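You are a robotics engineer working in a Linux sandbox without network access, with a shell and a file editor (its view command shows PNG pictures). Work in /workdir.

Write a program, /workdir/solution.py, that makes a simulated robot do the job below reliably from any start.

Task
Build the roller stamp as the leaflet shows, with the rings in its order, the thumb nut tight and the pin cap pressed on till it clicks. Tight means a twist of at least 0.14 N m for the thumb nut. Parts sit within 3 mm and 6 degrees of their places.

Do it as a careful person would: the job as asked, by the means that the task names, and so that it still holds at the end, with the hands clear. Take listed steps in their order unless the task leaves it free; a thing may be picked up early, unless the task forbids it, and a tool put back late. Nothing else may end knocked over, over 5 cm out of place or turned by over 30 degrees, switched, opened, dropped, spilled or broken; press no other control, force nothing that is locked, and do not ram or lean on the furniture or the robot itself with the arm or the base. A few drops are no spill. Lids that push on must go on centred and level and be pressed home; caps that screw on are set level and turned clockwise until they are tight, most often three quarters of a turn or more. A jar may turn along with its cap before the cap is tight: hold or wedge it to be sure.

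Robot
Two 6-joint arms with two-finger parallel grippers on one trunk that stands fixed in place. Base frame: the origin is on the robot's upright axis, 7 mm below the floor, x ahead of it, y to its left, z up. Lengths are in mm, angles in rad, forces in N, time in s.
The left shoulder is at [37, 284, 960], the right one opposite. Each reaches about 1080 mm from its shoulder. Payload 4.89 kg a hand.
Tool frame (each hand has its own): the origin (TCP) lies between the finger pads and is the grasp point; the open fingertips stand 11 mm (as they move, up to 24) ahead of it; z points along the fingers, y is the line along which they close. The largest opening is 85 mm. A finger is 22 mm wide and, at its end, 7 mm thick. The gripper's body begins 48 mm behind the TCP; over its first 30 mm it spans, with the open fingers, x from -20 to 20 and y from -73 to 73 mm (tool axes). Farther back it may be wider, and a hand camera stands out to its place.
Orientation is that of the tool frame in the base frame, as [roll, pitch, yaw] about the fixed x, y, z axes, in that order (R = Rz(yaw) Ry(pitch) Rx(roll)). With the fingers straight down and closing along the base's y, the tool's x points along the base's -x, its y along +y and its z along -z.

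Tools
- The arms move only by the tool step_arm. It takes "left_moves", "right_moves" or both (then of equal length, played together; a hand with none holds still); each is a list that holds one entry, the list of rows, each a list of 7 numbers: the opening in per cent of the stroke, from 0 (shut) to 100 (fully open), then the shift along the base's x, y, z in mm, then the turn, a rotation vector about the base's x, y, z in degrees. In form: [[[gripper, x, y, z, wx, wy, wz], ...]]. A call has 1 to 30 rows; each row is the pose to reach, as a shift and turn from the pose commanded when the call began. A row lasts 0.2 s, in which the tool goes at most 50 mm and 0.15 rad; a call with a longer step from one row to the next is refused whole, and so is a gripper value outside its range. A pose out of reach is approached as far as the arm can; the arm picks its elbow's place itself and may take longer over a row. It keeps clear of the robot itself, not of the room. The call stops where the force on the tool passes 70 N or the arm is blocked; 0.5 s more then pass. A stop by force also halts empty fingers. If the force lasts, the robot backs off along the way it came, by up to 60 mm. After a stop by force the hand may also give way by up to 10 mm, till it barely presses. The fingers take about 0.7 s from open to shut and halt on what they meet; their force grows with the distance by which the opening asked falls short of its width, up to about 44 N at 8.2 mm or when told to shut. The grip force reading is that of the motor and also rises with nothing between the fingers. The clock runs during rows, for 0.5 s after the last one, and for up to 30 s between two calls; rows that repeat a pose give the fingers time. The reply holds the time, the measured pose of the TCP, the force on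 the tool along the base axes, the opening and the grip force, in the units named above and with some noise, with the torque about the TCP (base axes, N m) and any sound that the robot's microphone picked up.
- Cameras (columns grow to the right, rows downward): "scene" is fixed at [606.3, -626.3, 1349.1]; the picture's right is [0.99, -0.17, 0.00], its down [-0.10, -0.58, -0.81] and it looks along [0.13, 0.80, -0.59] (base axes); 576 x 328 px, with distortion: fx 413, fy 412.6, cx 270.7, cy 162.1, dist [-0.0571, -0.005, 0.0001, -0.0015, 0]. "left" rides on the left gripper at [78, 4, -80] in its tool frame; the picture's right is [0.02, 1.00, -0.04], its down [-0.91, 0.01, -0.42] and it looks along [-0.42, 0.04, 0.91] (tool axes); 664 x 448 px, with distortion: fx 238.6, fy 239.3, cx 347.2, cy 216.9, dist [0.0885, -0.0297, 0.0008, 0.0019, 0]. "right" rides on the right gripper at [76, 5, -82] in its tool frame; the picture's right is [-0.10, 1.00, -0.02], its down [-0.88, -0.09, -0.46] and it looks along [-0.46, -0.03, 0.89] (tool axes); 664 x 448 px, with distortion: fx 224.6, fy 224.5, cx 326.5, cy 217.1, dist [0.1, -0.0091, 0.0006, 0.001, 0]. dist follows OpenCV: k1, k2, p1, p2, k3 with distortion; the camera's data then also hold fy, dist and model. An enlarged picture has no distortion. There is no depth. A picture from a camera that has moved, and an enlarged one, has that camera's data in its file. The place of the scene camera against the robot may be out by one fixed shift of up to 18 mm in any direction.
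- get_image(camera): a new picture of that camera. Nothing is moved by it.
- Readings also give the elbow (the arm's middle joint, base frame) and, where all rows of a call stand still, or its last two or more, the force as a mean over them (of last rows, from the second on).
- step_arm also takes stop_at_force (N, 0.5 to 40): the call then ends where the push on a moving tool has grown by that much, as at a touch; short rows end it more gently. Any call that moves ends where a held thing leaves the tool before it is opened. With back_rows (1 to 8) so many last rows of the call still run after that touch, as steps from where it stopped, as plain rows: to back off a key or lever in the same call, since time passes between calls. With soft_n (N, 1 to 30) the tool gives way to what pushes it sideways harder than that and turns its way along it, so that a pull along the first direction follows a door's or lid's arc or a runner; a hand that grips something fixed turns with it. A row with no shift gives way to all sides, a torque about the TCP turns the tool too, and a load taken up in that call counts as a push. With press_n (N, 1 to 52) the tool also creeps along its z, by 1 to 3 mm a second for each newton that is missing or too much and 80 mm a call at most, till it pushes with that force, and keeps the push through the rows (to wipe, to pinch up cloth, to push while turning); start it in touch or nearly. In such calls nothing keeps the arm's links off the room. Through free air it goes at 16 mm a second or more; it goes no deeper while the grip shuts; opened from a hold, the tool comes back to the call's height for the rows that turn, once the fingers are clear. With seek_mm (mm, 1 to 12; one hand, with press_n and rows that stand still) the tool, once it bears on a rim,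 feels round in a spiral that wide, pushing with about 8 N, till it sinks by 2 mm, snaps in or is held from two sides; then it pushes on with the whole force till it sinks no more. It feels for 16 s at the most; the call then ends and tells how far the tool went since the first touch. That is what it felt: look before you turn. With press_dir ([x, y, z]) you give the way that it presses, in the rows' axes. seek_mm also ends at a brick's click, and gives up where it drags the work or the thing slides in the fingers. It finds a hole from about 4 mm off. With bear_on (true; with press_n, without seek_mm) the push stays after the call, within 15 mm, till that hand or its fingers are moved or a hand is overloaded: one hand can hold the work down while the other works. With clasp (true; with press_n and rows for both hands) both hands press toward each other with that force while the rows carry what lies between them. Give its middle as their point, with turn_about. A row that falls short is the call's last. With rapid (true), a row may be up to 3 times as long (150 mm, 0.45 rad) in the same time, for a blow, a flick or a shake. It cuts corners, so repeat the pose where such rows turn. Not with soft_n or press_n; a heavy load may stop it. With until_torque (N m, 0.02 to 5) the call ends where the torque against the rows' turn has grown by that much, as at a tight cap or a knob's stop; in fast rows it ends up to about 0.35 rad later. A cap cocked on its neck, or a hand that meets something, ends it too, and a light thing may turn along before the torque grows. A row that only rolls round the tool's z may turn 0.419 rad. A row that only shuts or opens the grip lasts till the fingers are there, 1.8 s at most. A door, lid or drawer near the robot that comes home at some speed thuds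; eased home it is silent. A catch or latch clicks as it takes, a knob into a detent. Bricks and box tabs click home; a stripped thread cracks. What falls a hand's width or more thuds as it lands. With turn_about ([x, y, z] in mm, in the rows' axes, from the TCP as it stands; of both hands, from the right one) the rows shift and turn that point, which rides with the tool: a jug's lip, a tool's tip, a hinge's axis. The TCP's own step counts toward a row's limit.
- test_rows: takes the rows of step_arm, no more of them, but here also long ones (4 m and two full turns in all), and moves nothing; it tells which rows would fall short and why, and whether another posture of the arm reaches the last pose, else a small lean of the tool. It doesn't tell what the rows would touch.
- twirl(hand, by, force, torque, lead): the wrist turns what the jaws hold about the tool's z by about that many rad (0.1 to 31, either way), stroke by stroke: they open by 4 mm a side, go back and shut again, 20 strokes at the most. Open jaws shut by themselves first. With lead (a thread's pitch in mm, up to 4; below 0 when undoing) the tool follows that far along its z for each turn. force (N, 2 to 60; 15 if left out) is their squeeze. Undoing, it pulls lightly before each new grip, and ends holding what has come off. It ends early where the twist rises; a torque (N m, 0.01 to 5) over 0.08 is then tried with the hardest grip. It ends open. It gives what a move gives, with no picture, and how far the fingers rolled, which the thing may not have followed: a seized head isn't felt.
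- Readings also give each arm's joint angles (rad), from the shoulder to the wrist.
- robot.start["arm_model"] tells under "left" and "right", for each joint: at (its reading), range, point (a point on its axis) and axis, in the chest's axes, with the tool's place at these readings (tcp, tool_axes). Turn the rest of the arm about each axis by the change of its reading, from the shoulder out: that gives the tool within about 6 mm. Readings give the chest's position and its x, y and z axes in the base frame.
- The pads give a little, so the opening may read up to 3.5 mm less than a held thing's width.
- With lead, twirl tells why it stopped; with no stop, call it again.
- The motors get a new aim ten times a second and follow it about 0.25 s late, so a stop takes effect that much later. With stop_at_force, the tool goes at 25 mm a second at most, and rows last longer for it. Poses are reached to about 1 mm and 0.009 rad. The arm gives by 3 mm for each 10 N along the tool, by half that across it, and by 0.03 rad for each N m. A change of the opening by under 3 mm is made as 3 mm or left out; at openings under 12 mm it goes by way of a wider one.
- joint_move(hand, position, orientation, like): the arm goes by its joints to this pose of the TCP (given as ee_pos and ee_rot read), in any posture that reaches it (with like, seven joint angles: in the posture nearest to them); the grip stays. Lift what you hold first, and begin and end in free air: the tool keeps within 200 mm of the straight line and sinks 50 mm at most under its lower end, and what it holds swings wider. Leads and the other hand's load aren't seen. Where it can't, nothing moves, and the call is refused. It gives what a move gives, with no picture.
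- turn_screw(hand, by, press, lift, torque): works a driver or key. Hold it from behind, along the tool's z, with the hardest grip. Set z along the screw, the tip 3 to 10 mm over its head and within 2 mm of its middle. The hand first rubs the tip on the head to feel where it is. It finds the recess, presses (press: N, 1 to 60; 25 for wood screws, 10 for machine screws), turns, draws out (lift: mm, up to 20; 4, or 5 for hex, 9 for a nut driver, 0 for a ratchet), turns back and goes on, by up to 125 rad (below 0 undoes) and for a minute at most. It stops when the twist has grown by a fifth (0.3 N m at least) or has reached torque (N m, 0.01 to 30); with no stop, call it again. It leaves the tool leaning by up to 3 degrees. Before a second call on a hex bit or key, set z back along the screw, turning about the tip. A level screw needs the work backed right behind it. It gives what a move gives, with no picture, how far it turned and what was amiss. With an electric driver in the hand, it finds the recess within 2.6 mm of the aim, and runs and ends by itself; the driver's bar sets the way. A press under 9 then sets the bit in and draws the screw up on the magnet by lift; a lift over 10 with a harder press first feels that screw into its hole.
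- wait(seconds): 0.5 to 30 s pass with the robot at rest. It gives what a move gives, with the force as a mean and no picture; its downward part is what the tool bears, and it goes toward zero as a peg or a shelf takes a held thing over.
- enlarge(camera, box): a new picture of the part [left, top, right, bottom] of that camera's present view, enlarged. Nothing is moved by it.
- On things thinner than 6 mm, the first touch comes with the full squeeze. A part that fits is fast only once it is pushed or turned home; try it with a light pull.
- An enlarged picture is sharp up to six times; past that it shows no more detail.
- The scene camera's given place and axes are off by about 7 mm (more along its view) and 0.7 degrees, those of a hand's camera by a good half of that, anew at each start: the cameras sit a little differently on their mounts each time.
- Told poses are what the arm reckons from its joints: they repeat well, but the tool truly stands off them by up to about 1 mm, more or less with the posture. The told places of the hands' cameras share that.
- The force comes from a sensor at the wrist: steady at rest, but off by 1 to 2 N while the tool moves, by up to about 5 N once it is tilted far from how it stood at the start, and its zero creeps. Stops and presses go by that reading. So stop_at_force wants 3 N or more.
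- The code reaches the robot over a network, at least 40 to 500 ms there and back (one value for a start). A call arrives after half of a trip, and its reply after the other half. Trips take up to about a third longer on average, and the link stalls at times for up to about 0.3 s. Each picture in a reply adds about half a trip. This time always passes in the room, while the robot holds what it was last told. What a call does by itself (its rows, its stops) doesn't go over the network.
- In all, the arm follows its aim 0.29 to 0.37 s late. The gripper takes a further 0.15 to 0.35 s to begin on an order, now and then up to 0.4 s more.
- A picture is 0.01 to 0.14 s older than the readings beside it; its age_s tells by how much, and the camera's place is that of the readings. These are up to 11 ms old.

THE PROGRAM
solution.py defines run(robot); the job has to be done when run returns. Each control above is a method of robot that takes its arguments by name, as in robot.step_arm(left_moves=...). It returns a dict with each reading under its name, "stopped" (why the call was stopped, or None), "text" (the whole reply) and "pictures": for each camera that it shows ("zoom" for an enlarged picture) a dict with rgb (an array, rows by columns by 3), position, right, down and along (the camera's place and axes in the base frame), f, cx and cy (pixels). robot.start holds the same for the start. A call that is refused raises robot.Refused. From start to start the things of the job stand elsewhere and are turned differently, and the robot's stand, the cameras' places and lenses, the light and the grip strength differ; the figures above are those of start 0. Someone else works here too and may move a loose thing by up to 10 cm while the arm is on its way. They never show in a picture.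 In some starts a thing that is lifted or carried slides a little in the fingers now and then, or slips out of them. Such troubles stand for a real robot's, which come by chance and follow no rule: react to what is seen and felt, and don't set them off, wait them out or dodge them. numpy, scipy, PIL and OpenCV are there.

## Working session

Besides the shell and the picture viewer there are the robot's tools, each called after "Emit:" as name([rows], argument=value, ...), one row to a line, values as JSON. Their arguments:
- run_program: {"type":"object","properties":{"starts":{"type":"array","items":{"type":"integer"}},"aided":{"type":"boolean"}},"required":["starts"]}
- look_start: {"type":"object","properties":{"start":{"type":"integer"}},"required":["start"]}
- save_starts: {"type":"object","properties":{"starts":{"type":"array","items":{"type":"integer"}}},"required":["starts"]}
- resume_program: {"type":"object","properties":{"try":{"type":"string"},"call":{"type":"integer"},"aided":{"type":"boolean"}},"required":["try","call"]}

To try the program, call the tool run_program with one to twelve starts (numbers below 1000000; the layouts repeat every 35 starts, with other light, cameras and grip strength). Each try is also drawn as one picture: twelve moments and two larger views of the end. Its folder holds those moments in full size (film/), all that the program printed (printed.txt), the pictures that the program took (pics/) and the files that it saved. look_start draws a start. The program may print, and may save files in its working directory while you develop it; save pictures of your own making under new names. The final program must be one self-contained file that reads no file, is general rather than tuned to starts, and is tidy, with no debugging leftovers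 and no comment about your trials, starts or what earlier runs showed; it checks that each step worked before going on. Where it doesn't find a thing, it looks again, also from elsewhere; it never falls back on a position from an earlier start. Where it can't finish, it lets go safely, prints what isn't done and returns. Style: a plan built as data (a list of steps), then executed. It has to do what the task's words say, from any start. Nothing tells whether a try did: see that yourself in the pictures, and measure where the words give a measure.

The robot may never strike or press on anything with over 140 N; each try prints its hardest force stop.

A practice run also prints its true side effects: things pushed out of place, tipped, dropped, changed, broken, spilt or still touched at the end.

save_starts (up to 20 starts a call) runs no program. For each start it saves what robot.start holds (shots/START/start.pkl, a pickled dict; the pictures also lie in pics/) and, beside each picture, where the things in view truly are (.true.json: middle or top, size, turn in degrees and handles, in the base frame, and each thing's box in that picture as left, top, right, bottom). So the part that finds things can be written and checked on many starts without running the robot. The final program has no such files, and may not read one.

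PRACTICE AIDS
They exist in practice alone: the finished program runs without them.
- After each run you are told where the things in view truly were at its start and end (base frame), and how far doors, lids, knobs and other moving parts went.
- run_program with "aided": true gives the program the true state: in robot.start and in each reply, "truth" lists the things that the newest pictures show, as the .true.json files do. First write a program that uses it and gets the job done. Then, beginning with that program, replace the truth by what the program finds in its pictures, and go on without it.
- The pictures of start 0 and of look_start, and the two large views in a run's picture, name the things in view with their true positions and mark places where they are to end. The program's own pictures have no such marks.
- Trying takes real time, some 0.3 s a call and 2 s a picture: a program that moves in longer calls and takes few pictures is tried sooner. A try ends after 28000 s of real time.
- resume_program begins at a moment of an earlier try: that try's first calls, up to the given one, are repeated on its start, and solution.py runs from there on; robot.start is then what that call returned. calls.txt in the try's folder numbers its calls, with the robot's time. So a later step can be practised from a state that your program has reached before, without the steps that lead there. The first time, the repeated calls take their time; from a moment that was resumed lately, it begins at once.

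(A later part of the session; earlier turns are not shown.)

```bash
cd /workdir && cat src/84_building* src/86_fastening* src/90_plan* dev/trace.py dev/rec.py mkresume.py lg.sh
```

```text
# ---------------------------------------------------------------------- putting the parts on


def lookout(bench, axes, post, hanging=25.0):
    """A pose from which the hand's camera sees the post, past what hangs so far below the TCP."""
    top = bench.loose["handle"].world((post, 0, POST_TOP[AXLE]))
    return pose_of(top + (hanging + 18) * UP - 28 * axes[:, 0], axes)


def look_down_on(bench, post):
    """Brings the nearest hand over a post, and the handle's pose up to date."""
    hand = bench.nearest_hand(find(bench, "handle").position)
    travel(bench, hand, lookout(bench, tool_axes(heading(-hand.pose[:3, 0])), post))
    hand.set_grip(max(hand.grip, 45))
    look_closely(bench, hand, "handle")
    return hand


def seats(bench, name, post, height):
    """The poses in which a part may sit on its post."""
    spot = bench.loose["handle"].world((post, 0, height))
    yaws = bench.on_handle("hub").yaw + np.arange(0, 360, 60) if name.endswith("ring") else np.arange(0, 360, 15)
    return [(0, pose_of(spot, spin(yaw))) for yaw in yaws]


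def way_to_seat(bench, name, post, height):
    """How to take a part to its seat; one that lies too far, hemmed in or fallen over is first laid ready."""
    for _ in range(4):
        handle = find(bench, "handle")
        if unhandiness(bench, handle.position, spin(90)) > 40:
            place_handle(bench)
        thing = find(bench, name)
        targets = seats(bench, name, post, height)
        transfer = thing.tilt < 6 and best_transfer(bench.terrain(name), bench.hands, KINDS[name], thing, targets)
        if transfer:
            return transfer
        lay_ready(bench, name)
    raise Setback(f"there is no way to bring the {name} to its seat")


def aim(bench, hand, name, post, height):
    """The seat of the part in the hand, as that hand's own camera shows it."""
    look_closely(bench, hand, "handle")
    if name.endswith("ring"):
        hub = look_at_mounted(bench, hand, "hub", yaws=range(-30, 30, 2))
        bench.note_mounted("hub", AXLE, PLATE_TOP, hub.yaw)
        spot = hub.world((0, 0, height - PLATE_TOP))
    else:
        spot = look_at_mounted(bench, hand, "handle", box(POST_TOP, (0,), (40, POST_TOP[AXLE]))).world((post, 0, height))
    look_at_load(hand)
    yaw = heading((hand.pose @ hand.load.pose)[:3, 0])
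    return pose_of(spot, spin(yaw + wrap(hub.yaw - yaw, 60) if name.endswith("ring") else yaw))


def slide_on(hand, seat, drop, feel_for_hole):
    """Lowers the held part over its post with a light push; tells whether it came down to its seat."""
    def left_to_go():
        if not hand.grips:
            raise Setback("the part slipped out of the fingers")
        return (hand.pose @ hand.load.pose)[2, 3] - seat[2, 3]

    above = shifted(seat, (drop + 5) * UP) @ inverse(hand.load.pose)
    hand.move(at_height(above, hand.pose[2, 3]))
    hand.move(above, FINE, stride=15.0)
    for _ in range(2):
        hand.press(6, 1 + left_to_go() / 15)
        if left_to_go() < 3:
            return True
    if feel_for_hole:
        hand.press(7, 0.6, seek_mm=3)
    else:
        hand.play([[0, 0, 0, 0, 0, 7 * np.sin(phase)] for phase in np.linspace(0, 2 * np.pi, 20)], press_n=5)
    hand.press(6, 1 + max(left_to_go(), 0) / 15)
    return left_to_go() < 3


def is_seated(bench, name, post, height):
    """Looks whether the part sits in its place; if it hangs higher up or on the other post, it counts as loose there."""
    hand, kind, others = look_down_on(bench, post), KINDS[name], bench.stamp_without(name)
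    handle = bench.loose["handle"]

    def placed(where, heights):
        return [Thing(kind.shape, pose_of(handle.world((where, 0, z))), bench.scale) for z in heights]

    view = hand.look_at(surroundings(placed(post, [height])[0].corners, 6))
    starts = [search(view, thing, 1.5, range(0, int(kind.period) + 1, 4), others) for thing in placed(post, [height])]
    thing, shown = best_fit(view, starts, (0.5, 0.5, 1, 0.5, 0.5, 3), others, reach=1.0)
    if shown > SEEN and np.linalg.norm(handle.local(thing.position) - (post, 0, height)) < 2.5 and thing.tilt < 4:
        bench.note_mounted(name, post, height, thing.yaw)
        return True
    hanging = placed(post, np.arange(height + 3, 78, 3)) + placed(AXLE + PIN - post, np.arange(PLATE_TOP, 66, 3))
    view = hand.look_at(surroundings([thing.corners for thing in hanging], 6))
    starts = [search(view, thing, 5.0, range(0, int(kind.period) + 1, 10), others) for thing in hanging]
    thing, shown = best_fit(view, starts, (2, 2, 2, 8, 8, 5), others)
    if shown > 1.2 * SEEN and not any(np.linalg.norm(thing.middle - other.middle) < 5 for other in others):
        bench.loose[name] = thing
    return False


def mount(bench, name, post, height):
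    """Takes a part from the table and slides it down a post until its foot is at that height."""
    if name not in bench.loose and bench.taken and bench.taken[0] == name and is_seated(bench, name, post, height):
        return
    transfer = way_to_seat(bench, name, post, height)
    hand, axes = transfer.hand, tool_axes(heading(-transfer.release[:3, 0]))
    pick_up(bench, name, transfer)
    for attempt in range(3):
        travel(bench, hand, lookout(bench, axes, post, hand.load.position[2]))
        seat = aim(bench, hand, name, post, height)
        if slide_on(hand, seat, (POST_TOP[post] - height) * bench.scale, feel_for_hole=attempt > 0):
            break
    else:
        raise Setback(f"the {name} does not slide on")
    let_go(hand)
    if not is_seated(bench, name, post, height):
        raise Setback(f"the {name} does not sit in its place")


def mount_ring(bench, index):
    mount(bench, bench.order[index] + " ring", AXLE, PLATE_TOP + FLANGE_TOP + index * RING_HEIGHT)


# ----------------------------------------------------------------------------------- fastening

PITCH = 1.0
TIGHT, AIMED_TWIST = 0.14, 0.22  # N m
STROKE_TURN = 300.0


def steady_handle(bench):
    """One hand takes hold of the handle's grip, leaning away from the axle."""
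    hand, grasp = brace(bench, bench.loose["handle"])
    travel(bench, hand, shifted(grasp, HOVER * UP))
    hand.set_grip(bench.width("handle") + OPEN_BY)
    look_closely(bench, hand, "handle")
    hand.move(shifted(brace(bench, bench.loose["handle"])[1], 30 * UP), FINE)
    if hand.lower(29, force=6):
        raise Setback("something is in the way of holding the handle")
    hand.set_grip(bench.width("handle") - SQUEEZE)
    if abs(hand.opening - bench.width("handle")) > 4:
        raise Setback("the fingers did not close on the handle")
    return hand


def take_nut(bench, hand):
    """Winds the open hand back, and grips the nut where the camera shows it; gives the nut's height."""
    axes = tool_axes(hand.bearing(hand.pose) + STROKE_TURN / 2)
    hand.move(pose_of(hand.pose[:3, 3], axes))
    nut = look_at_mounted(bench, hand, "thumb nut")
    height = bench.loose["handle"].local(nut.position)[2]
    bench.note_mounted("thumb nut", AXLE, height, nut.yaw)
    hand.move(grasp_on(KINDS["thumb nut"], nut, axes, UP), FINE, stride=10.0)
    hand.set_grip(bench.width("thumb nut") - SQUEEZE)
    if not hand.grips:
        raise Setback("the fingers did not close on the thumb nut")
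    return height


def run_down(hand):
    """One quick clockwise stroke; tells whether the nut met resistance."""
    rows = [[0, 0, -PITCH * angle / 360, 0, 0, -angle] for angle in np.linspace(0, STROKE_TURN, 31)[1:]]
    return bool(hand.play(rows, until_torque=0.08)["stopped"])


def twist_home(hand):
    """Turns on in small steps, reading the twist at rest after each; gives the greatest."""
    readings = [hand.twist]
    while len(readings) < 30 and max(readings) - readings[0] < AIMED_TWIST:
        hand.play([[0, 0, 0, 0, 0, -3]] * 3)
        readings.append(hand.twist)
    return max(readings)


def tighten_nut(bench):
    """Screws the nut down with one hand while the other keeps the handle from turning along."""
    place_handle(bench)
    holder = steady_handle(bench)
    hand = bench.partner(holder)
    above = pose_of(bench.on_handle("thumb nut").position + 60 * UP, tool_axes())
    hand.set_grip(bench.width("thumb nut") + OPEN_BY)
    hand.move(at_height(above, above[2, 3] + 60))
    hand.move(above)
    look_closely(bench, hand, "handle")
    snug, twist = False, 0.0
    for _ in range(18):
        height = take_nut(bench, hand)
        strained = twist_home(hand) if snug else None
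        snug = not snug and run_down(hand)
        hand.set_grip(bench.width("thumb nut") + 12)
        if strained is not None:
            twist = strained - hand.twist
            if twist > TIGHT + 0.015:
                break
    hand.move(above)
    park(hand)
    let_go(holder)
    park(holder)
    if twist < TIGHT or height > NUT_SEAT + 2.5:
        raise Setback("the thumb nut is not tight")
    print(f"The thumb nut took a twist of {twist:.2f} N m.")


def press_cap(bench):
    """Presses on the cap with the shut fingertips, a little harder each time, till it clicks."""
    hand = look_down_on(bench, PIN)
    if not hand.clicked:
        cap = look_at_mounted(bench, hand, "pin cap")
        above = pose_of((*cap.position[:2], cap.corners[:, 2].max() + fingertip(0) + 4), tool_axes(heading(-hand.pose[:3, 0])))
        hand.set_grip(0)
        hand.move(at_height(above, hand.pose[2, 3]))
        hand.move(above, FINE, stride=10.0)
        for force in range(4, 53, 6):
            if not hand.clicked:
                hand.press(force, 2)
        hand.move(shifted(above, 15 * UP))
        look_down_on(bench, PIN)
    look_at_mounted(bench, hand, "pin cap")
    if not hand.clicked:
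        raise Setback("the pin cap did not click")


# ------------------------------------------------------------------------------------ the plan


def clear_hands(bench):
    """Puts back what a hand still carries, lets go of everything and takes both hands away."""
    for hand in sorted(bench.hands, key=lambda hand: -hand.pose[2, 3]):
        hand.rest()
        if hand.load and hand.grips:
            put_down(bench, hand, *bench.taken)
        if hand.load or hand.grips:
            let_go(hand)
        park(hand)


@dataclass(frozen=True)
class Step:
    text: str
    action: Callable
    arguments: tuple = ()
    attempts: int = 8


PLAN = [
    Step("find the parts", survey_table, attempts=4),
    Step("read the order of the rings from the leaflet", read_leaflet, attempts=5),
    Step("lay the handle where both hands can work on it", place_handle),
    Step("put the hub on the axle", mount, ("hub", AXLE, PLATE_TOP)),
    *(Step(f"put ring {index + 1} on the hub", mount_ring, (index,)) for index in range(len(RING_COLOURS))),
    Step("put the side disc on the axle", mount, ("side disc", AXLE, DISC_SEAT)),
    Step("set the thumb nut on the thread", mount, ("thumb nut", AXLE, THREAD_START)),
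    Step("tighten the thumb nut", tighten_nut, attempts=4),
    Step("put the ink roller on the pin", mount, ("ink roller", PIN, PLATE_TOP)),
    Step("set the pin cap on the pin", mount, ("pin cap", PIN, CAP_SEAT)),
    Step("press the pin cap on till it clicks", press_cap, attempts=3),
    Step("take the hands away", clear_hands, attempts=2),
]


def carry_out(step, bench, mishaps):
    """Tries a step until it has worked; after a setback the hands are cleared and it begins anew."""
    for _ in range(step.attempts):
        try:
            step.action(bench, *step.arguments)
            return True
        except mishaps as mishap:
            print(f"Setback in the step '{step.text}': {mishap}.")
        for _ in range(3):
            try:
                clear_hands(bench)
                break
            except mishaps as mishap:
                print(f"Setback in clearing the hands: {mishap}.")
    return False


def run(robot):
    bench = Bench(robot)
    for number, step in enumerate(PLAN):
        if not carry_out(step, bench, (Setback, robot.Refused)):
            print("Not done: " + "; ".join(left.text for left in PLAN[number:]) + ".")
            return
    print("The roller stamp is built, with its rings in the order " + ", ".join(bench.order) + ".")


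# ---- dev only: traces calls and fits
NAMES={'roller stamp handle':'handle','roller hub':'hub','blue bone ring':'blue ring','red heart ring':'red ring','yellow paw ring':'yellow ring','green dot ring':'green ring','side disc':'side disc','ink roller':'ink roller','thumb nut':'thumb nut','pin cap':'pin cap'}
TRUTH={}
class Spy:
    def __init__(self, robot):
        self.r=robot; self.start=robot.start; self.Refused=robot.Refused; self.n=0; self.note(robot.start)
    def note(self, rep):
        for t in rep.get("truth") or []:
            if t["name"] in NAMES: TRUTH[NAMES[t["name"]]]=t
    def __getattr__(self, name):
        def call(**kw):
            self.n+=1
            try: rep=getattr(self.r,name)(**kw)
            except self.r.Refused as e:
                log("#%d REFUSED"%self.n,name,str(e)); raise
            self.note(rep)
            if 'left_ee_pos' in rep: self.last=rep
            if name not in ("get_image","enlarge"):
                side=kw.get("hand") or ("left" if "left_moves" in kw else "right")
                opts={k:v for k,v in kw.items() if "moves" not in k}; mv=kw.get(side+"_moves")
                log("  #%d"%self.n,name if name!="step_arm" else "",side[0],np.array(mv[0][-1]).round(1) if mv else "",opts or "","->",np.array(rep[side+"_ee_pos"]),"F",np.array(rep[side+"_contact_force"]),"Tz",rep[side+"_wrist_torque"][2],"w",rep[side+"_gripper_width"],rep["stopped"] or "",
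                    *[l for l in rep["text"].split("\n") if not l.startswith(("left_","right_","t:","chest","stopped","truth")) and l.strip() and "picture" not in l and "joints allow" not in l])
            return rep
        return call
def tdesc(name):
    t=TRUTH.get(name)
    if not t: return ""
    c=np.array(t["centre"],float)
    if name=="handle": c=c+spin(t["yaw"])[:,0]*30.7*t["size"][0]/162.5
    return f"TRUE {c[:2]} z {t['foot_top_z']} yaw {t['yaw']}"+(f" tilt {t['tilt']}" if t.get("tilt") else "")
FITS=[]; LAST=[None,0]; SPY=[None]
def keep(name,thing):
    FITS.append((_count[0],name,thing.pose,thing.scale)); pickle.dump(FITS,open("fits.pkl","wb"))
def after(fn):
    def deco(f):
        old=globals()[fn]
        def new(*a,**k):
            try: r=old(*a,**k)
            except Setback as e:
                log("SETBACK in",fn,e,"support",LAST[1]); raise
            f(r,*a,**k); return r
        globals()[fn]=new
    return deco
def name_of(t): return ([n for n,k in KINDS.items() if k.shape is t.shape] or ["handle"])[0]
@after("best_fit")
def _(r,view,*a,**k):
    LAST[:]=r; t=r[0]; n=name_of(t); who=sys._getframe(2).f_code.co_name; extra=""
    if who=="look_at_load": extra=f"in hand {t.position}"; t=t.at(view.hand.pose@t.pose)
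    if FITS and FITS[-1][0]==_count[0]: FITS.pop()
    log(who,n,desc(t.pose),"up %.1f"%t.pose[2,2] if t.tilt>20 else "","sup",r[1],extra,tdesc(n)); keep(n,t)
@after("take_stock")
def _(r,b,*a,**k):
    log("stock: table",b.table,"scale",b.scale,"true",TRUTH.get("handle") and TRUTH["handle"]["size"][0]/162.5,"missing",set(KINDS)-{*b.loose,*b.mounted},"unsure",b.unsure)
    for n,t in b.loose.items(): log("    " if n not in b.unsure else "found",n,desc(t.pose),"up %.1f"%t.pose[2,2],tdesc(n))
@after("best_transfer")
def _(r,terrain,hands,kind,thing,*a,**k):
    log("transfer",name_of(thing),r and (r.hand.side,desc(r.grasp),desc(r.release),"awk %.1f %.1f"%(awkwardness(terrain,r.hand,r.grasp,kind.width*thing.scale+OPEN_BY),awkwardness(terrain,r.hand,r.release,kind.width*thing.scale+EASE_BY))))
@after("slide_on")
def _(r,hand,seat,*a,**k):
    log("slid",r,(hand.pose@hand.load.pose)[:3,3]-seat[:3,3])
@after("is_seated")
def _(r,b,name,post,height):
    log("seated",r,b.loose["handle"].local(LAST[0].position)-(post,0,height))
@after("take_nut")
def _(r,*a): log("nut height",r)
@after("twist_home")
def _(r,*a): log("twist",r,"grip",SPY[0].last["left_finger_force"],SPY[0].last["right_finger_force"])
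_carry=carry_out
def carry_out(step,b,mishaps):
    i=PLAN.index(step); log("=====",i,step.text,"call",SPY[0].n,"real %d"%(time.time()-T0))
    if b.clutter is not None: save_state(b,i,b.order)
    return _carry(step,b,mishaps)
_print=print
def print(*a,**k):
    _print(*a,**k)
    if "file" not in k: log("PRINT",*a)
_run=run; T0=time.time()
def run(robot):
    SPY[0]=Spy(robot); _run(SPY[0])
import sys
def save_state(b,label,extra=None):
    d=dict(call=SPY[0].n,table=b.table,scale=b.scale,mounted=b.mounted,loose={n:t.pose for n,t in b.loose.items()},clutter=b.clutter,top=b.top,extra=extra,
           hands=[dict(side=h.side,sign=h.sign,grip=h.grip,shoulder=h.shoulder,lens=h.lens.__dict__,mount=h.mount,correction=h.correction) for h in b.hands])
    pickle.dump(d,open("state_%s.pkl"%label,"wb"))
def restore_state(robot):
    import base64,zlib
    d=pickle.loads(zlib.decompress(base64.b64decode(STATE)))
    init=Hand.__init__
    def fake(h,robot,side):
        h.__dict__.update([x for x in d["hands"] if x["side"]==side][0]); l=Lens.__new__(Lens); l.__dict__.update(h.lens); h.lens=l; h.robot=robot; h.load=None; h.read(robot.start)
    Hand.__init__=fake; b=Bench(robot); Hand.__init__=init
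    b.table,b.scale,b.clutter,b.top=d["table"],d["scale"],d["clutter"],d["top"]
    b.loose={n:Thing(KINDS[n].shape,p,b.scale) for n,p in d["loose"].items()}
    for n,p in d["mounted"].items(): b.note_mounted(n,p[0,3]/b.scale,p[2,3]/b.scale,heading(p[:3,0])+b.loose["handle"].yaw)
    b.order=d["extra"]
    return b


# ---- dev only: records every View
import pickle, time
_count = [0]
_vinit = View.__init__
TAG = [""]
def _rec_init(self, picture, hand):
    _vinit(self, picture, hand)
    _count[0] += 1
    self.number = _count[0]
    d = {k: v for k, v in picture.items() if k != "rgb"}
    d["png"] = cv2.imencode(".png", np.asarray(picture["rgb"], np.uint8))[1]
    pickle.dump(dict(picture=d, side=hand.side, mount=hand.mount, opening=hand.opening, correction=hand.correction, tag=TAG[0], load=hand.load and ([n for n,k in KINDS.items() if k.shape is hand.load.shape or n=='handle'][-1],hand.load.pose,hand.load.scale)),
                open("v%03d.pkl" % _count[0], "wb"))
View.__init__ = _rec_init

np.set_printoptions(suppress=True, precision=2, linewidth=200)
def log(*a):
    with open("log.txt", "a") as f: print("[v%d]" % _count[0], *[round(float(x), 3) if isinstance(x, (float, np.floating)) else x for x in a], file=f)
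def desc(p):
    return f"{p[:3,3]} yaw {heading(p[:3,0]):.1f} tilt {p[:2,2]*57.3}"
def ball(c, r):
    return np.array(c) + r * np.vstack([np.eye(3), -np.eye(3)])
import sys,pickle,zlib,base64
raw=open(f'runs/{sys.argv[1]}/state_{sys.argv[2]}.pkl','rb').read()
open('dev/state.py','w').write('\nSTATE=%r\n'%base64.b64encode(zlib.compress(raw)).decode()); print('call',pickle.loads(raw)['call'])
#!/bin/bash
# lg.sh START [all]
R=$(ls -d /workdir/runs/*_start$1|tail -1)
if [ -n "$2" ]; then cut -c1-260 $R/log.txt; else grep -v '^\[v[0-9]*\]   ' $R/log.txt | sed 's/ tilt \[ *-*0\. *-*0\.\]//'| cut -c1-200; fi
```

```bash
cd /workdir && ./lg.sh 1 all | sed -n '/===== 2/,$p' | head -40; echo ......; ./lg.sh 33 all | sed -n '/===== 12/,$p' | head -30
```

```text
[v14] ===== 2 lay the handle where both hands can work on it call 33 real 51
[v14] transfer handle ('left', '[861.9   58.23 776.21] yaw 178.6 tilt [0. 0.]', '[705.    15.5  775.42] yaw -90.0 tilt [0. 0.]', 'awk 2.1 3.1')
[v14]   #34  l [ 100.   322.1 -331.7    0.     0.2    0.5   -1.4]  -> [ 850.2   69.6 1029.3] F [-0.1  0.4  0.4] Tz 0.0 w 85.1  left hand out of reach, approached as far as the arm can: row 12 (row 12: joint 3 at its end (1 is at the shoulder); short by 17.0 mm
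[v14]   #35  l [100.   11.7 -11.4   0.6  -0.1  -0.2  -0. ]  -> [ 851.8   68.8 1028.9] F [0.2 0.5 0.2] Tz 0.0 w 85.1  left hand out of reach, approached as far as the arm can: row 1 (row 1: joint 3 at its end (1 is at the shoulder); short by 15.0 mm and 0.0 rad
[v14]   #36  l [100.   10.1 -10.6   1.    0.1  -0.   -0. ]  -> [ 852.5   66.9 1029. ] F [0.4 0.4 0.3] Tz -0.01 w 85.1  left hand out of reach, approached as far as the arm can: row 1 (row 1: joint 3 at its end (1 is at the shoulder); short by 13.0 mm and 0.0 r
[v14] PRINT Setback in the step 'lay the handle where both hands can work on it': the left hand fell short.
[v14]   #37 wait r  {'seconds': 0.5} -> [ 541.2 -389.2 1029.2] F [-0.1  0.6  0. ] Tz -0.01 w 85.1 
[v14]   #38 wait r  {'seconds': 0.5} -> [ 541.2 -389.2 1029.2] F [-0.2  0.5  0.1] Tz -0.01 w 85.1 
[v14]   #39  l [ 100.  -312.5  322.8    1.     0.2    0.3    1.4]  -> [ 539.1  389.6 1029.4] F [-0.3  0.6  0.6] Tz 0.0 w 85.1 
[v14] transfer handle ('left', '[861.9   58.23 776.21] yaw 178.6 tilt [0. 0.]', '[705.    15.5  775.42] yaw -90.0 tilt [0. 0.]', 'awk 2.1 3.1')
[v14]   #40  l [ 100.   322.8 -331.4    0.    -0.3    0.3   -1.5]  -> [ 851.6   68.5 1029.2] F [-0.2  0.5  0.6] Tz 0.0 w 85.1  left hand out of reach, approached as far as the arm can: row 12 (row 12: joint 3 at its end (1 is at the shoulder); short by 15.0 mm
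[v14]   #41  l [100.   10.3 -10.3   0.2   0.2   0.1   0.1]  -> [ 852.1   67.9 1028.5] F [-0.2 -0.2  0.3] Tz 0.01 w 85.1  left hand out of reach, approached as far as the arm can: row 1 (row 1: joint 3 at its end (1 is at the shoulder); short by 13.0 mm and 0.0
[v14]   #42  l [100.    9.8  -9.7   0.9   0.2   0.1   0.1]  -> [ 852.8   66.3 1028.9] F [0.1 0.3 0.1] Tz -0.01 w 85.1  left hand out of reach, approached as far as the arm can: row 1 (row 1: joint 3 at its end (1 is at the shoulder); short by 12.0 mm and 0.0 r
[v14] PRINT Setback in the step 'lay the handle where both hands can work on it': the left hand fell short.
[v14]   #43 wait r  {'seconds': 0.5} -> [ 541.2 -389.2 1029.2] F [-0.4  0.2  0. ] Tz -0.01 w 85.1 
[v14]   #44 wait r  {'seconds': 0.5} -> [ 541.2 -389.2 1029.2] F [ 0.   0.4 -0.2] Tz -0.01 w 85.1 
[v14]   #45  l [ 100.  -312.9  323.5    1.2    0.3    0.3    1.5]  -> [ 539.1  390.  1029.3] F [0.2 0.3 0.6] Tz 0.0 w 85.1 
[v14] transfer handle ('left', '[861.9   58.23 776.21] yaw 178.6 tilt [0. 0.]', '[705.    15.5  775.42] yaw -90.0 tilt [0. 0.]', 'awk 2.1 3.1')
[v14]   #46  l [ 100.   322.8 -331.8    0.     0.1    0.4   -1.4]  -> [ 850.7   69.  1029.2] F [ 0.  -0.1  0.6] Tz -0.02 w 85.1  left hand out of reach, approached as far as the arm can: row 12 (row 12: joint 3 at its end (1 is at the shoulder); short by 17.0 
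[v14]   #47  l [100.   11.2 -10.8   0.1  -0.    0.   -0. ]  -> [ 851.4   68.5 1029.1] F [0.1 0.2 0.3] Tz 0.0 w 85.1  left hand out of reach, approached as far as the arm can: row 1 (row 1: joint 3 at its end (1 is at the shoulder); short by 14.0 mm and 0.0 rad
[v14]   #48  l [100.   10.5 -10.3   0.2   0.1  -0.   -0.1]  -> [ 852.3   66.9 1028.3] F [0.4 0.3 0.7] Tz 0.0 w 85.1  left hand out of reach, approached as far as the arm can: row 1 (row 1: joint 3 at its end (1 is at the shoulder); short by 13.0 mm and 0.0 rad
[v14] PRINT Setback in the step 'lay the handle where both hands can work on it': the left hand fell short.
[v14]   #49 wait r  {'seconds': 0.5} -> [ 541.2 -389.2 1029.2] F [-0.2  0.3 -0.5] Tz -0.02 w 85.1 
[v14]   #50 wait r  {'seconds': 0.5} -> [ 541.1 -389.2 1029.2] F [-0.4  0.3 -0.4] Tz -0.02 w 85.1 
[v14]   #51  l [ 100.  -312.4  322.9    1.6    0.2    0.2    1.3]  -> [ 539.3  390.1 1029.7] F [0.2 0.3 0.1] Tz -0.01 w 85.1 
[v14] transfer handle ('left', '[861.9   58.23 776.21] yaw 178.6 tilt [0. 0.]', '[705.    15.5  775.42] yaw -90.0 tilt [0. 0.]', 'awk 2.1 3.1')
[v14]   #52  l [ 100.   322.6 -331.9    0.     0.2    0.3   -1. ]  -> [ 851.1   69.2 1029.3] F [0.3 0.3 0.5] Tz -0.01 w 85.1  left hand out of reach, approached as far as the arm can: row 12 (row 12: joint 3 at its end (1 is at the shoulder); short by 16.0 mm 
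[v14]   #53  l [100.   10.8 -11.    0.4  -0.2   0.   -0.5]  -> [ 851.7   68.1 1029. ] F [ 0.6 -0.1  0.4] Tz -0.01 w 85.1  left hand out of reach, approached as far as the arm can: row 1 (row 1: joint 3 at its end (1 is at the shoulder); short by 14.0 mm and 0.
[v14]   #54  l [100.   10.2  -9.9   0.7  -0.1   0.2  -0. ]  -> [ 852.3   66.3 1028.8] F [0.5 0.3 0.7] Tz -0.01 w 85.1  left hand out of reach, approached as far as the arm can: row 1 (row 1: joint 3 at its end (1 is at the shoulder); short by 13.0 mm and 0.0 r
[v14] PRINT Setback in the step 'lay the handle where both hands can work on it': the left hand fell short.
[v14]   #55 wait r  {'seconds': 0.5} -> [ 541.1 -389.  1029.3] F [-0.1  0.3 -0.1] Tz -0.01 w 85.1 
[v14]   #56 wait r  {'seconds': 0.5} -> [ 541.1 -389.  1029.3] F [0.1 0.1 0. ] Tz -0.02 w 85.1 
[v14]   #57  l [ 100.  -312.3  323.5    1.2   -0.     0.4    1.4]  -> [ 540.1  390.2 1029. ] F [ 0.4 -0.2  0.6] Tz 0.0 w 85.1 
[v14] transfer handle ('left', '[861.9   58.23 776.21] yaw 178.6 tilt [0. 0.]', '[705.    15.5  775.42] yaw -90.0 tilt [0. 0.]', 'awk 2.1 3.1')
[v14]   #58  l [ 100.   321.8 -332.     0.     0.2   -0.1   -1.5]  -> [ 851.9   68.  1028.6] F [0.1 0.1 0.2] Tz -0.02 w 85.1  left hand out of reach, approached as far as the arm can: row 12 (row 12: joint 3 at its end (1 is at the shoulder); short by 14.0 mm 
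[v14]   #59  l [100.   10.   -9.8   0.4  -0.1   0.1  -0.1]  -> [ 852.3   66.7 1028.8] F [0.1 0.5 0.2] Tz -0.02 w 85.1  left hand out of reach, approached as far as the arm can: row 1 (row 1: joint 3 at its end (1 is at the shoulder); short by 13.0 mm and 0.0 r
[v14]   #60  l [100.    9.6  -8.5   0.2  -0.    0.3  -0.1]  -> [ 852.5   65.8 1028.7] F [0.2 0.1 0.1] Tz -0.01 w 85.1  left hand out of reach, approached as far as the arm can: row 1 (row 1: joint 3 at its end (1 is at the shoulder); short by 12.0 mm and 0.0 r
[v14] PRINT Setback in the step 'lay the handle where both hands can work on it': the left hand fell short.
[v14]   #61 wait r  {'seconds': 0.5} -> [ 541.  -389.3 1029.3] F [ 0.   0.3 -0.2] Tz -0.03 w 85.1 
[v14]   #62 wait r  {'seconds': 0.5} -> [ 541.  -389.3 1029.3] F [-0.1  0.6 -0.1] Tz -0.02 w 85.1 
......
[v134] ===== 12 set the pin cap on the pin call 511 real 1198
[v134] transfer pin cap ('left', '[836.48   1.81 767.79] yaw 160.9 tilt [0. 0.]', '[736.39  19.98 827.15] yaw 105.0 tilt [0. 0.]', 'awk 1.8 5.1')
[v134]   #512  r [52.9  0.   0.  39.3  0.   0.  -0. ]  -> [729.1  46.9 899.8] F [-0.1 -0.1  0.2] Tz -0.02 w 45.2 
[v134]   #513  r [  52.9 -189.  -437.   129.9    0.     0.  -105.2]  -> [ 539.9 -390.6 1029.5] F [-1.4 -0.1 -0.1] Tz -0.02 w 45.2 
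[v134]   #514  l [  44.4  296.7 -388.2    0.    -0.2    0.1  -19.3]  -> [ 824.9   15.7 1029.3] F [0.6 0.2 0. ] Tz -0.02 w 38.0  left hand out of reach, approached as far as the arm can: row 13 (row 13: joint 3 at its end (1 is at the shoulder); short by 19.0 m
[v134]   #515  l [ 44.4  11.6 -13.9   0.7   0.1  -0.   -0.4]  -> [ 825.7   15.1 1029.6] F [ 0.9  0.  -0.1] Tz -0.01 w 38.0  left hand out of reach, approached as far as the arm can: row 1 (row 1: joint 3 at its end (1 is at the shoulder); short by 17.0 mm and 
[v134]   #516  l [ 44.4  10.8 -13.3   0.4   0.3   0.1  -0.4]  -> [ 826.    13.8 1029.3] F [ 0.3 -0.4  0.4] Tz -0.02 w 38.0  left hand out of reach, approached as far as the arm can: row 1 (row 1: joint 3 at its end (1 is at the shoulder); short by 16.0 mm and 
[v134] PRINT Setback in the step 'set the pin cap on the pin': the left hand fell short.
[v134]   #517 wait r  {'seconds': 0.5} -> [ 540.3 -390.3 1029.2] F [-1.3  0.1 -0.4] Tz -0.01 w 45.2 
[v134]   #518 wait r  {'seconds': 0.5} -> [ 540.2 -390.3 1029.2] F [-1.4  0.5  0. ] Tz -0.01 w 45.2 
[v134]   #519  l [  44.4 -286.   376.1    0.4    0.3    0.3   18.7]  -> [ 539.8  389.7 1029.3] F [ 0.7 -0.9 -0.2] Tz -0.04 w 38.0 
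[v134] transfer pin cap ('left', '[836.48   1.81 767.79] yaw 160.9 tilt [0. 0.]', '[736.39  19.98 827.15] yaw 105.0 tilt [0. 0.]', 'awk 1.8 5.1')
[v134]   #520  l [  44.4  296.7 -387.9    0.    -0.3    0.3  -18.9]  -> [ 824.6   16.  1029. ] F [ 0.1 -0.2  0. ] Tz -0.02 w 38.0  left hand out of reach, approached as far as the arm can: row 13 (row 13: joint 3 at its end (1 is at the shoulder); short by 18.
[v134]   #521  l [ 44.4  11.9 -14.2   0.3   0.1  -0.   -1.1]  -> [ 825.6   14.5 1028.4] F [-0.3 -0.1 -0.2] Tz -0.03 w 38.0  left hand out of reach, approached as far as the arm can: row 1 (row 1: joint 3 at its end (1 is at the shoulder); short by 17.0 mm and 
[v134]   #522  l [ 44.4  10.9 -12.7   0.9   0.1   0.1  -0.6]  -> [ 826.1   13.6 1028.7] F [ 0.3 -0.5  0.2] Tz -0.03 w 38.0  left hand out of reach, approached as far as the arm can: row 1 (row 1: joint 3 at its end (1 is at the shoulder); short by 16.0 mm and 
[v134] PRINT Setback in the step 'set the pin cap on the pin': the left hand fell short.
[v134]   #523 wait r  {'seconds': 0.5} -> [ 540.2 -390.2 1029.3] F [-0.5 -0.3  0.4] Tz -0.02 w 45.2 
[v134]   #524 wait r  {'seconds': 0.5} -> [ 540.2 -390.2 1029.3] F [-0.7 -0.4  0.3] Tz -0.02 w 45.2 
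[v134]   #525  l [  44.4 -286.1  376.3    1.     0.1    0.3   18.5]  -> [ 539.6  390.1 1029.8] F [ 1.3 -1.   0.1] Tz -0.03 w 38.0 
[v134] transfer pin cap ('left', '[836.48   1.81 767.79] yaw 160.9 tilt [0. 0.]', '[736.39  19.98 827.15] yaw 105.0 tilt [0. 0.]', 'awk 1.8 5.1')
[v134]   #526  l [  44.4  296.9 -388.3    0.     0.1   -0.2  -18.9]  -> [ 826.8   14.2 1029.2] F [ 0.9 -0.3  0.1] Tz -0.05 w 38.0  left hand out of reach, approached as far as the arm can: row 13 (row 13: joint 3 at its end (1 is at the shoulder); short by 16.
[v134]   #527  l [ 44.4   9.7 -12.4   0.6   0.4   0.3  -0.8]  -> [ 827.5   13.6 1028.5] F [ 0.6 -0.6  0.4] Tz -0.03 w 38.0  left hand out of reach, approached as far as the arm can: row 1 (row 1: joint 3 at its end (1 is at the shoulder); short by 15.0 mm and 
[v134]   #528  l [ 44.4   9.  -11.8   1.3   0.4   0.3  -0.8]  -> [ 827.5   12.2 1028.4] F [ 0.6 -0.5  0.3] Tz -0.03 w 38.0  left hand out of reach, approached as far as the arm can: row 1 (row 1: joint 3 at its end (1 is at the shoulder); short by 14.0 mm and 
[v134] PRINT Setback in the step 'set the pin cap on the pin': the left hand fell short.
[v134]   #529 wait r  {'seconds': 0.5} -> [ 540.1 -390.3 1029.3] F [-0.2 -0.2 -0.5] Tz -0.01 w 45.2 
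[v134]   #530 wait r  {'seconds': 0.5} -> [ 540.1 -390.3 1029.3] F [ 0.3  0.  -0.6] Tz -0.01 w 45.2 
[v134]   #531  l [  44.4 -287.4  377.5    1.4    0.1    0.6   18.6]  -> [ 539.7  390.3 1029.6] F [ 0.8 -0.4 -0.2] Tz -0.03 w 38.0 
[v134] transfer pin cap ('left', '[836.48   1.81 767.79] yaw 160.9 tilt [0. 0.]', '[736.39  19.98 827.15] yaw 105.0 tilt [0. 0.]', 'awk 1.8 5.1')
[v134]   #532  l [  44.4  296.8 -388.5    0.     0.    -0.   -19.1]  -> [ 826.1   14.9 1029.5] F [ 0.4 -0.1 -0.2] Tz -0.04 w 38.0  left hand out of reach, approached as far as the arm can: row 13 (row 13: joint 3 at its end (1 is at the shoulder); short by 17.
[v134]   #533  l [ 44.4  10.4 -13.1   0.1   0.2   0.   -0.8]  -> [ 826.4   13.9 1029. ] F [ 0.   0.2 -0.6] Tz -0.03 w 38.0  left hand out of reach, approached as far as the arm can: row 1 (row 1: joint 3 at its end (1 is at the shoulder); short by 16.0 mm and 
```

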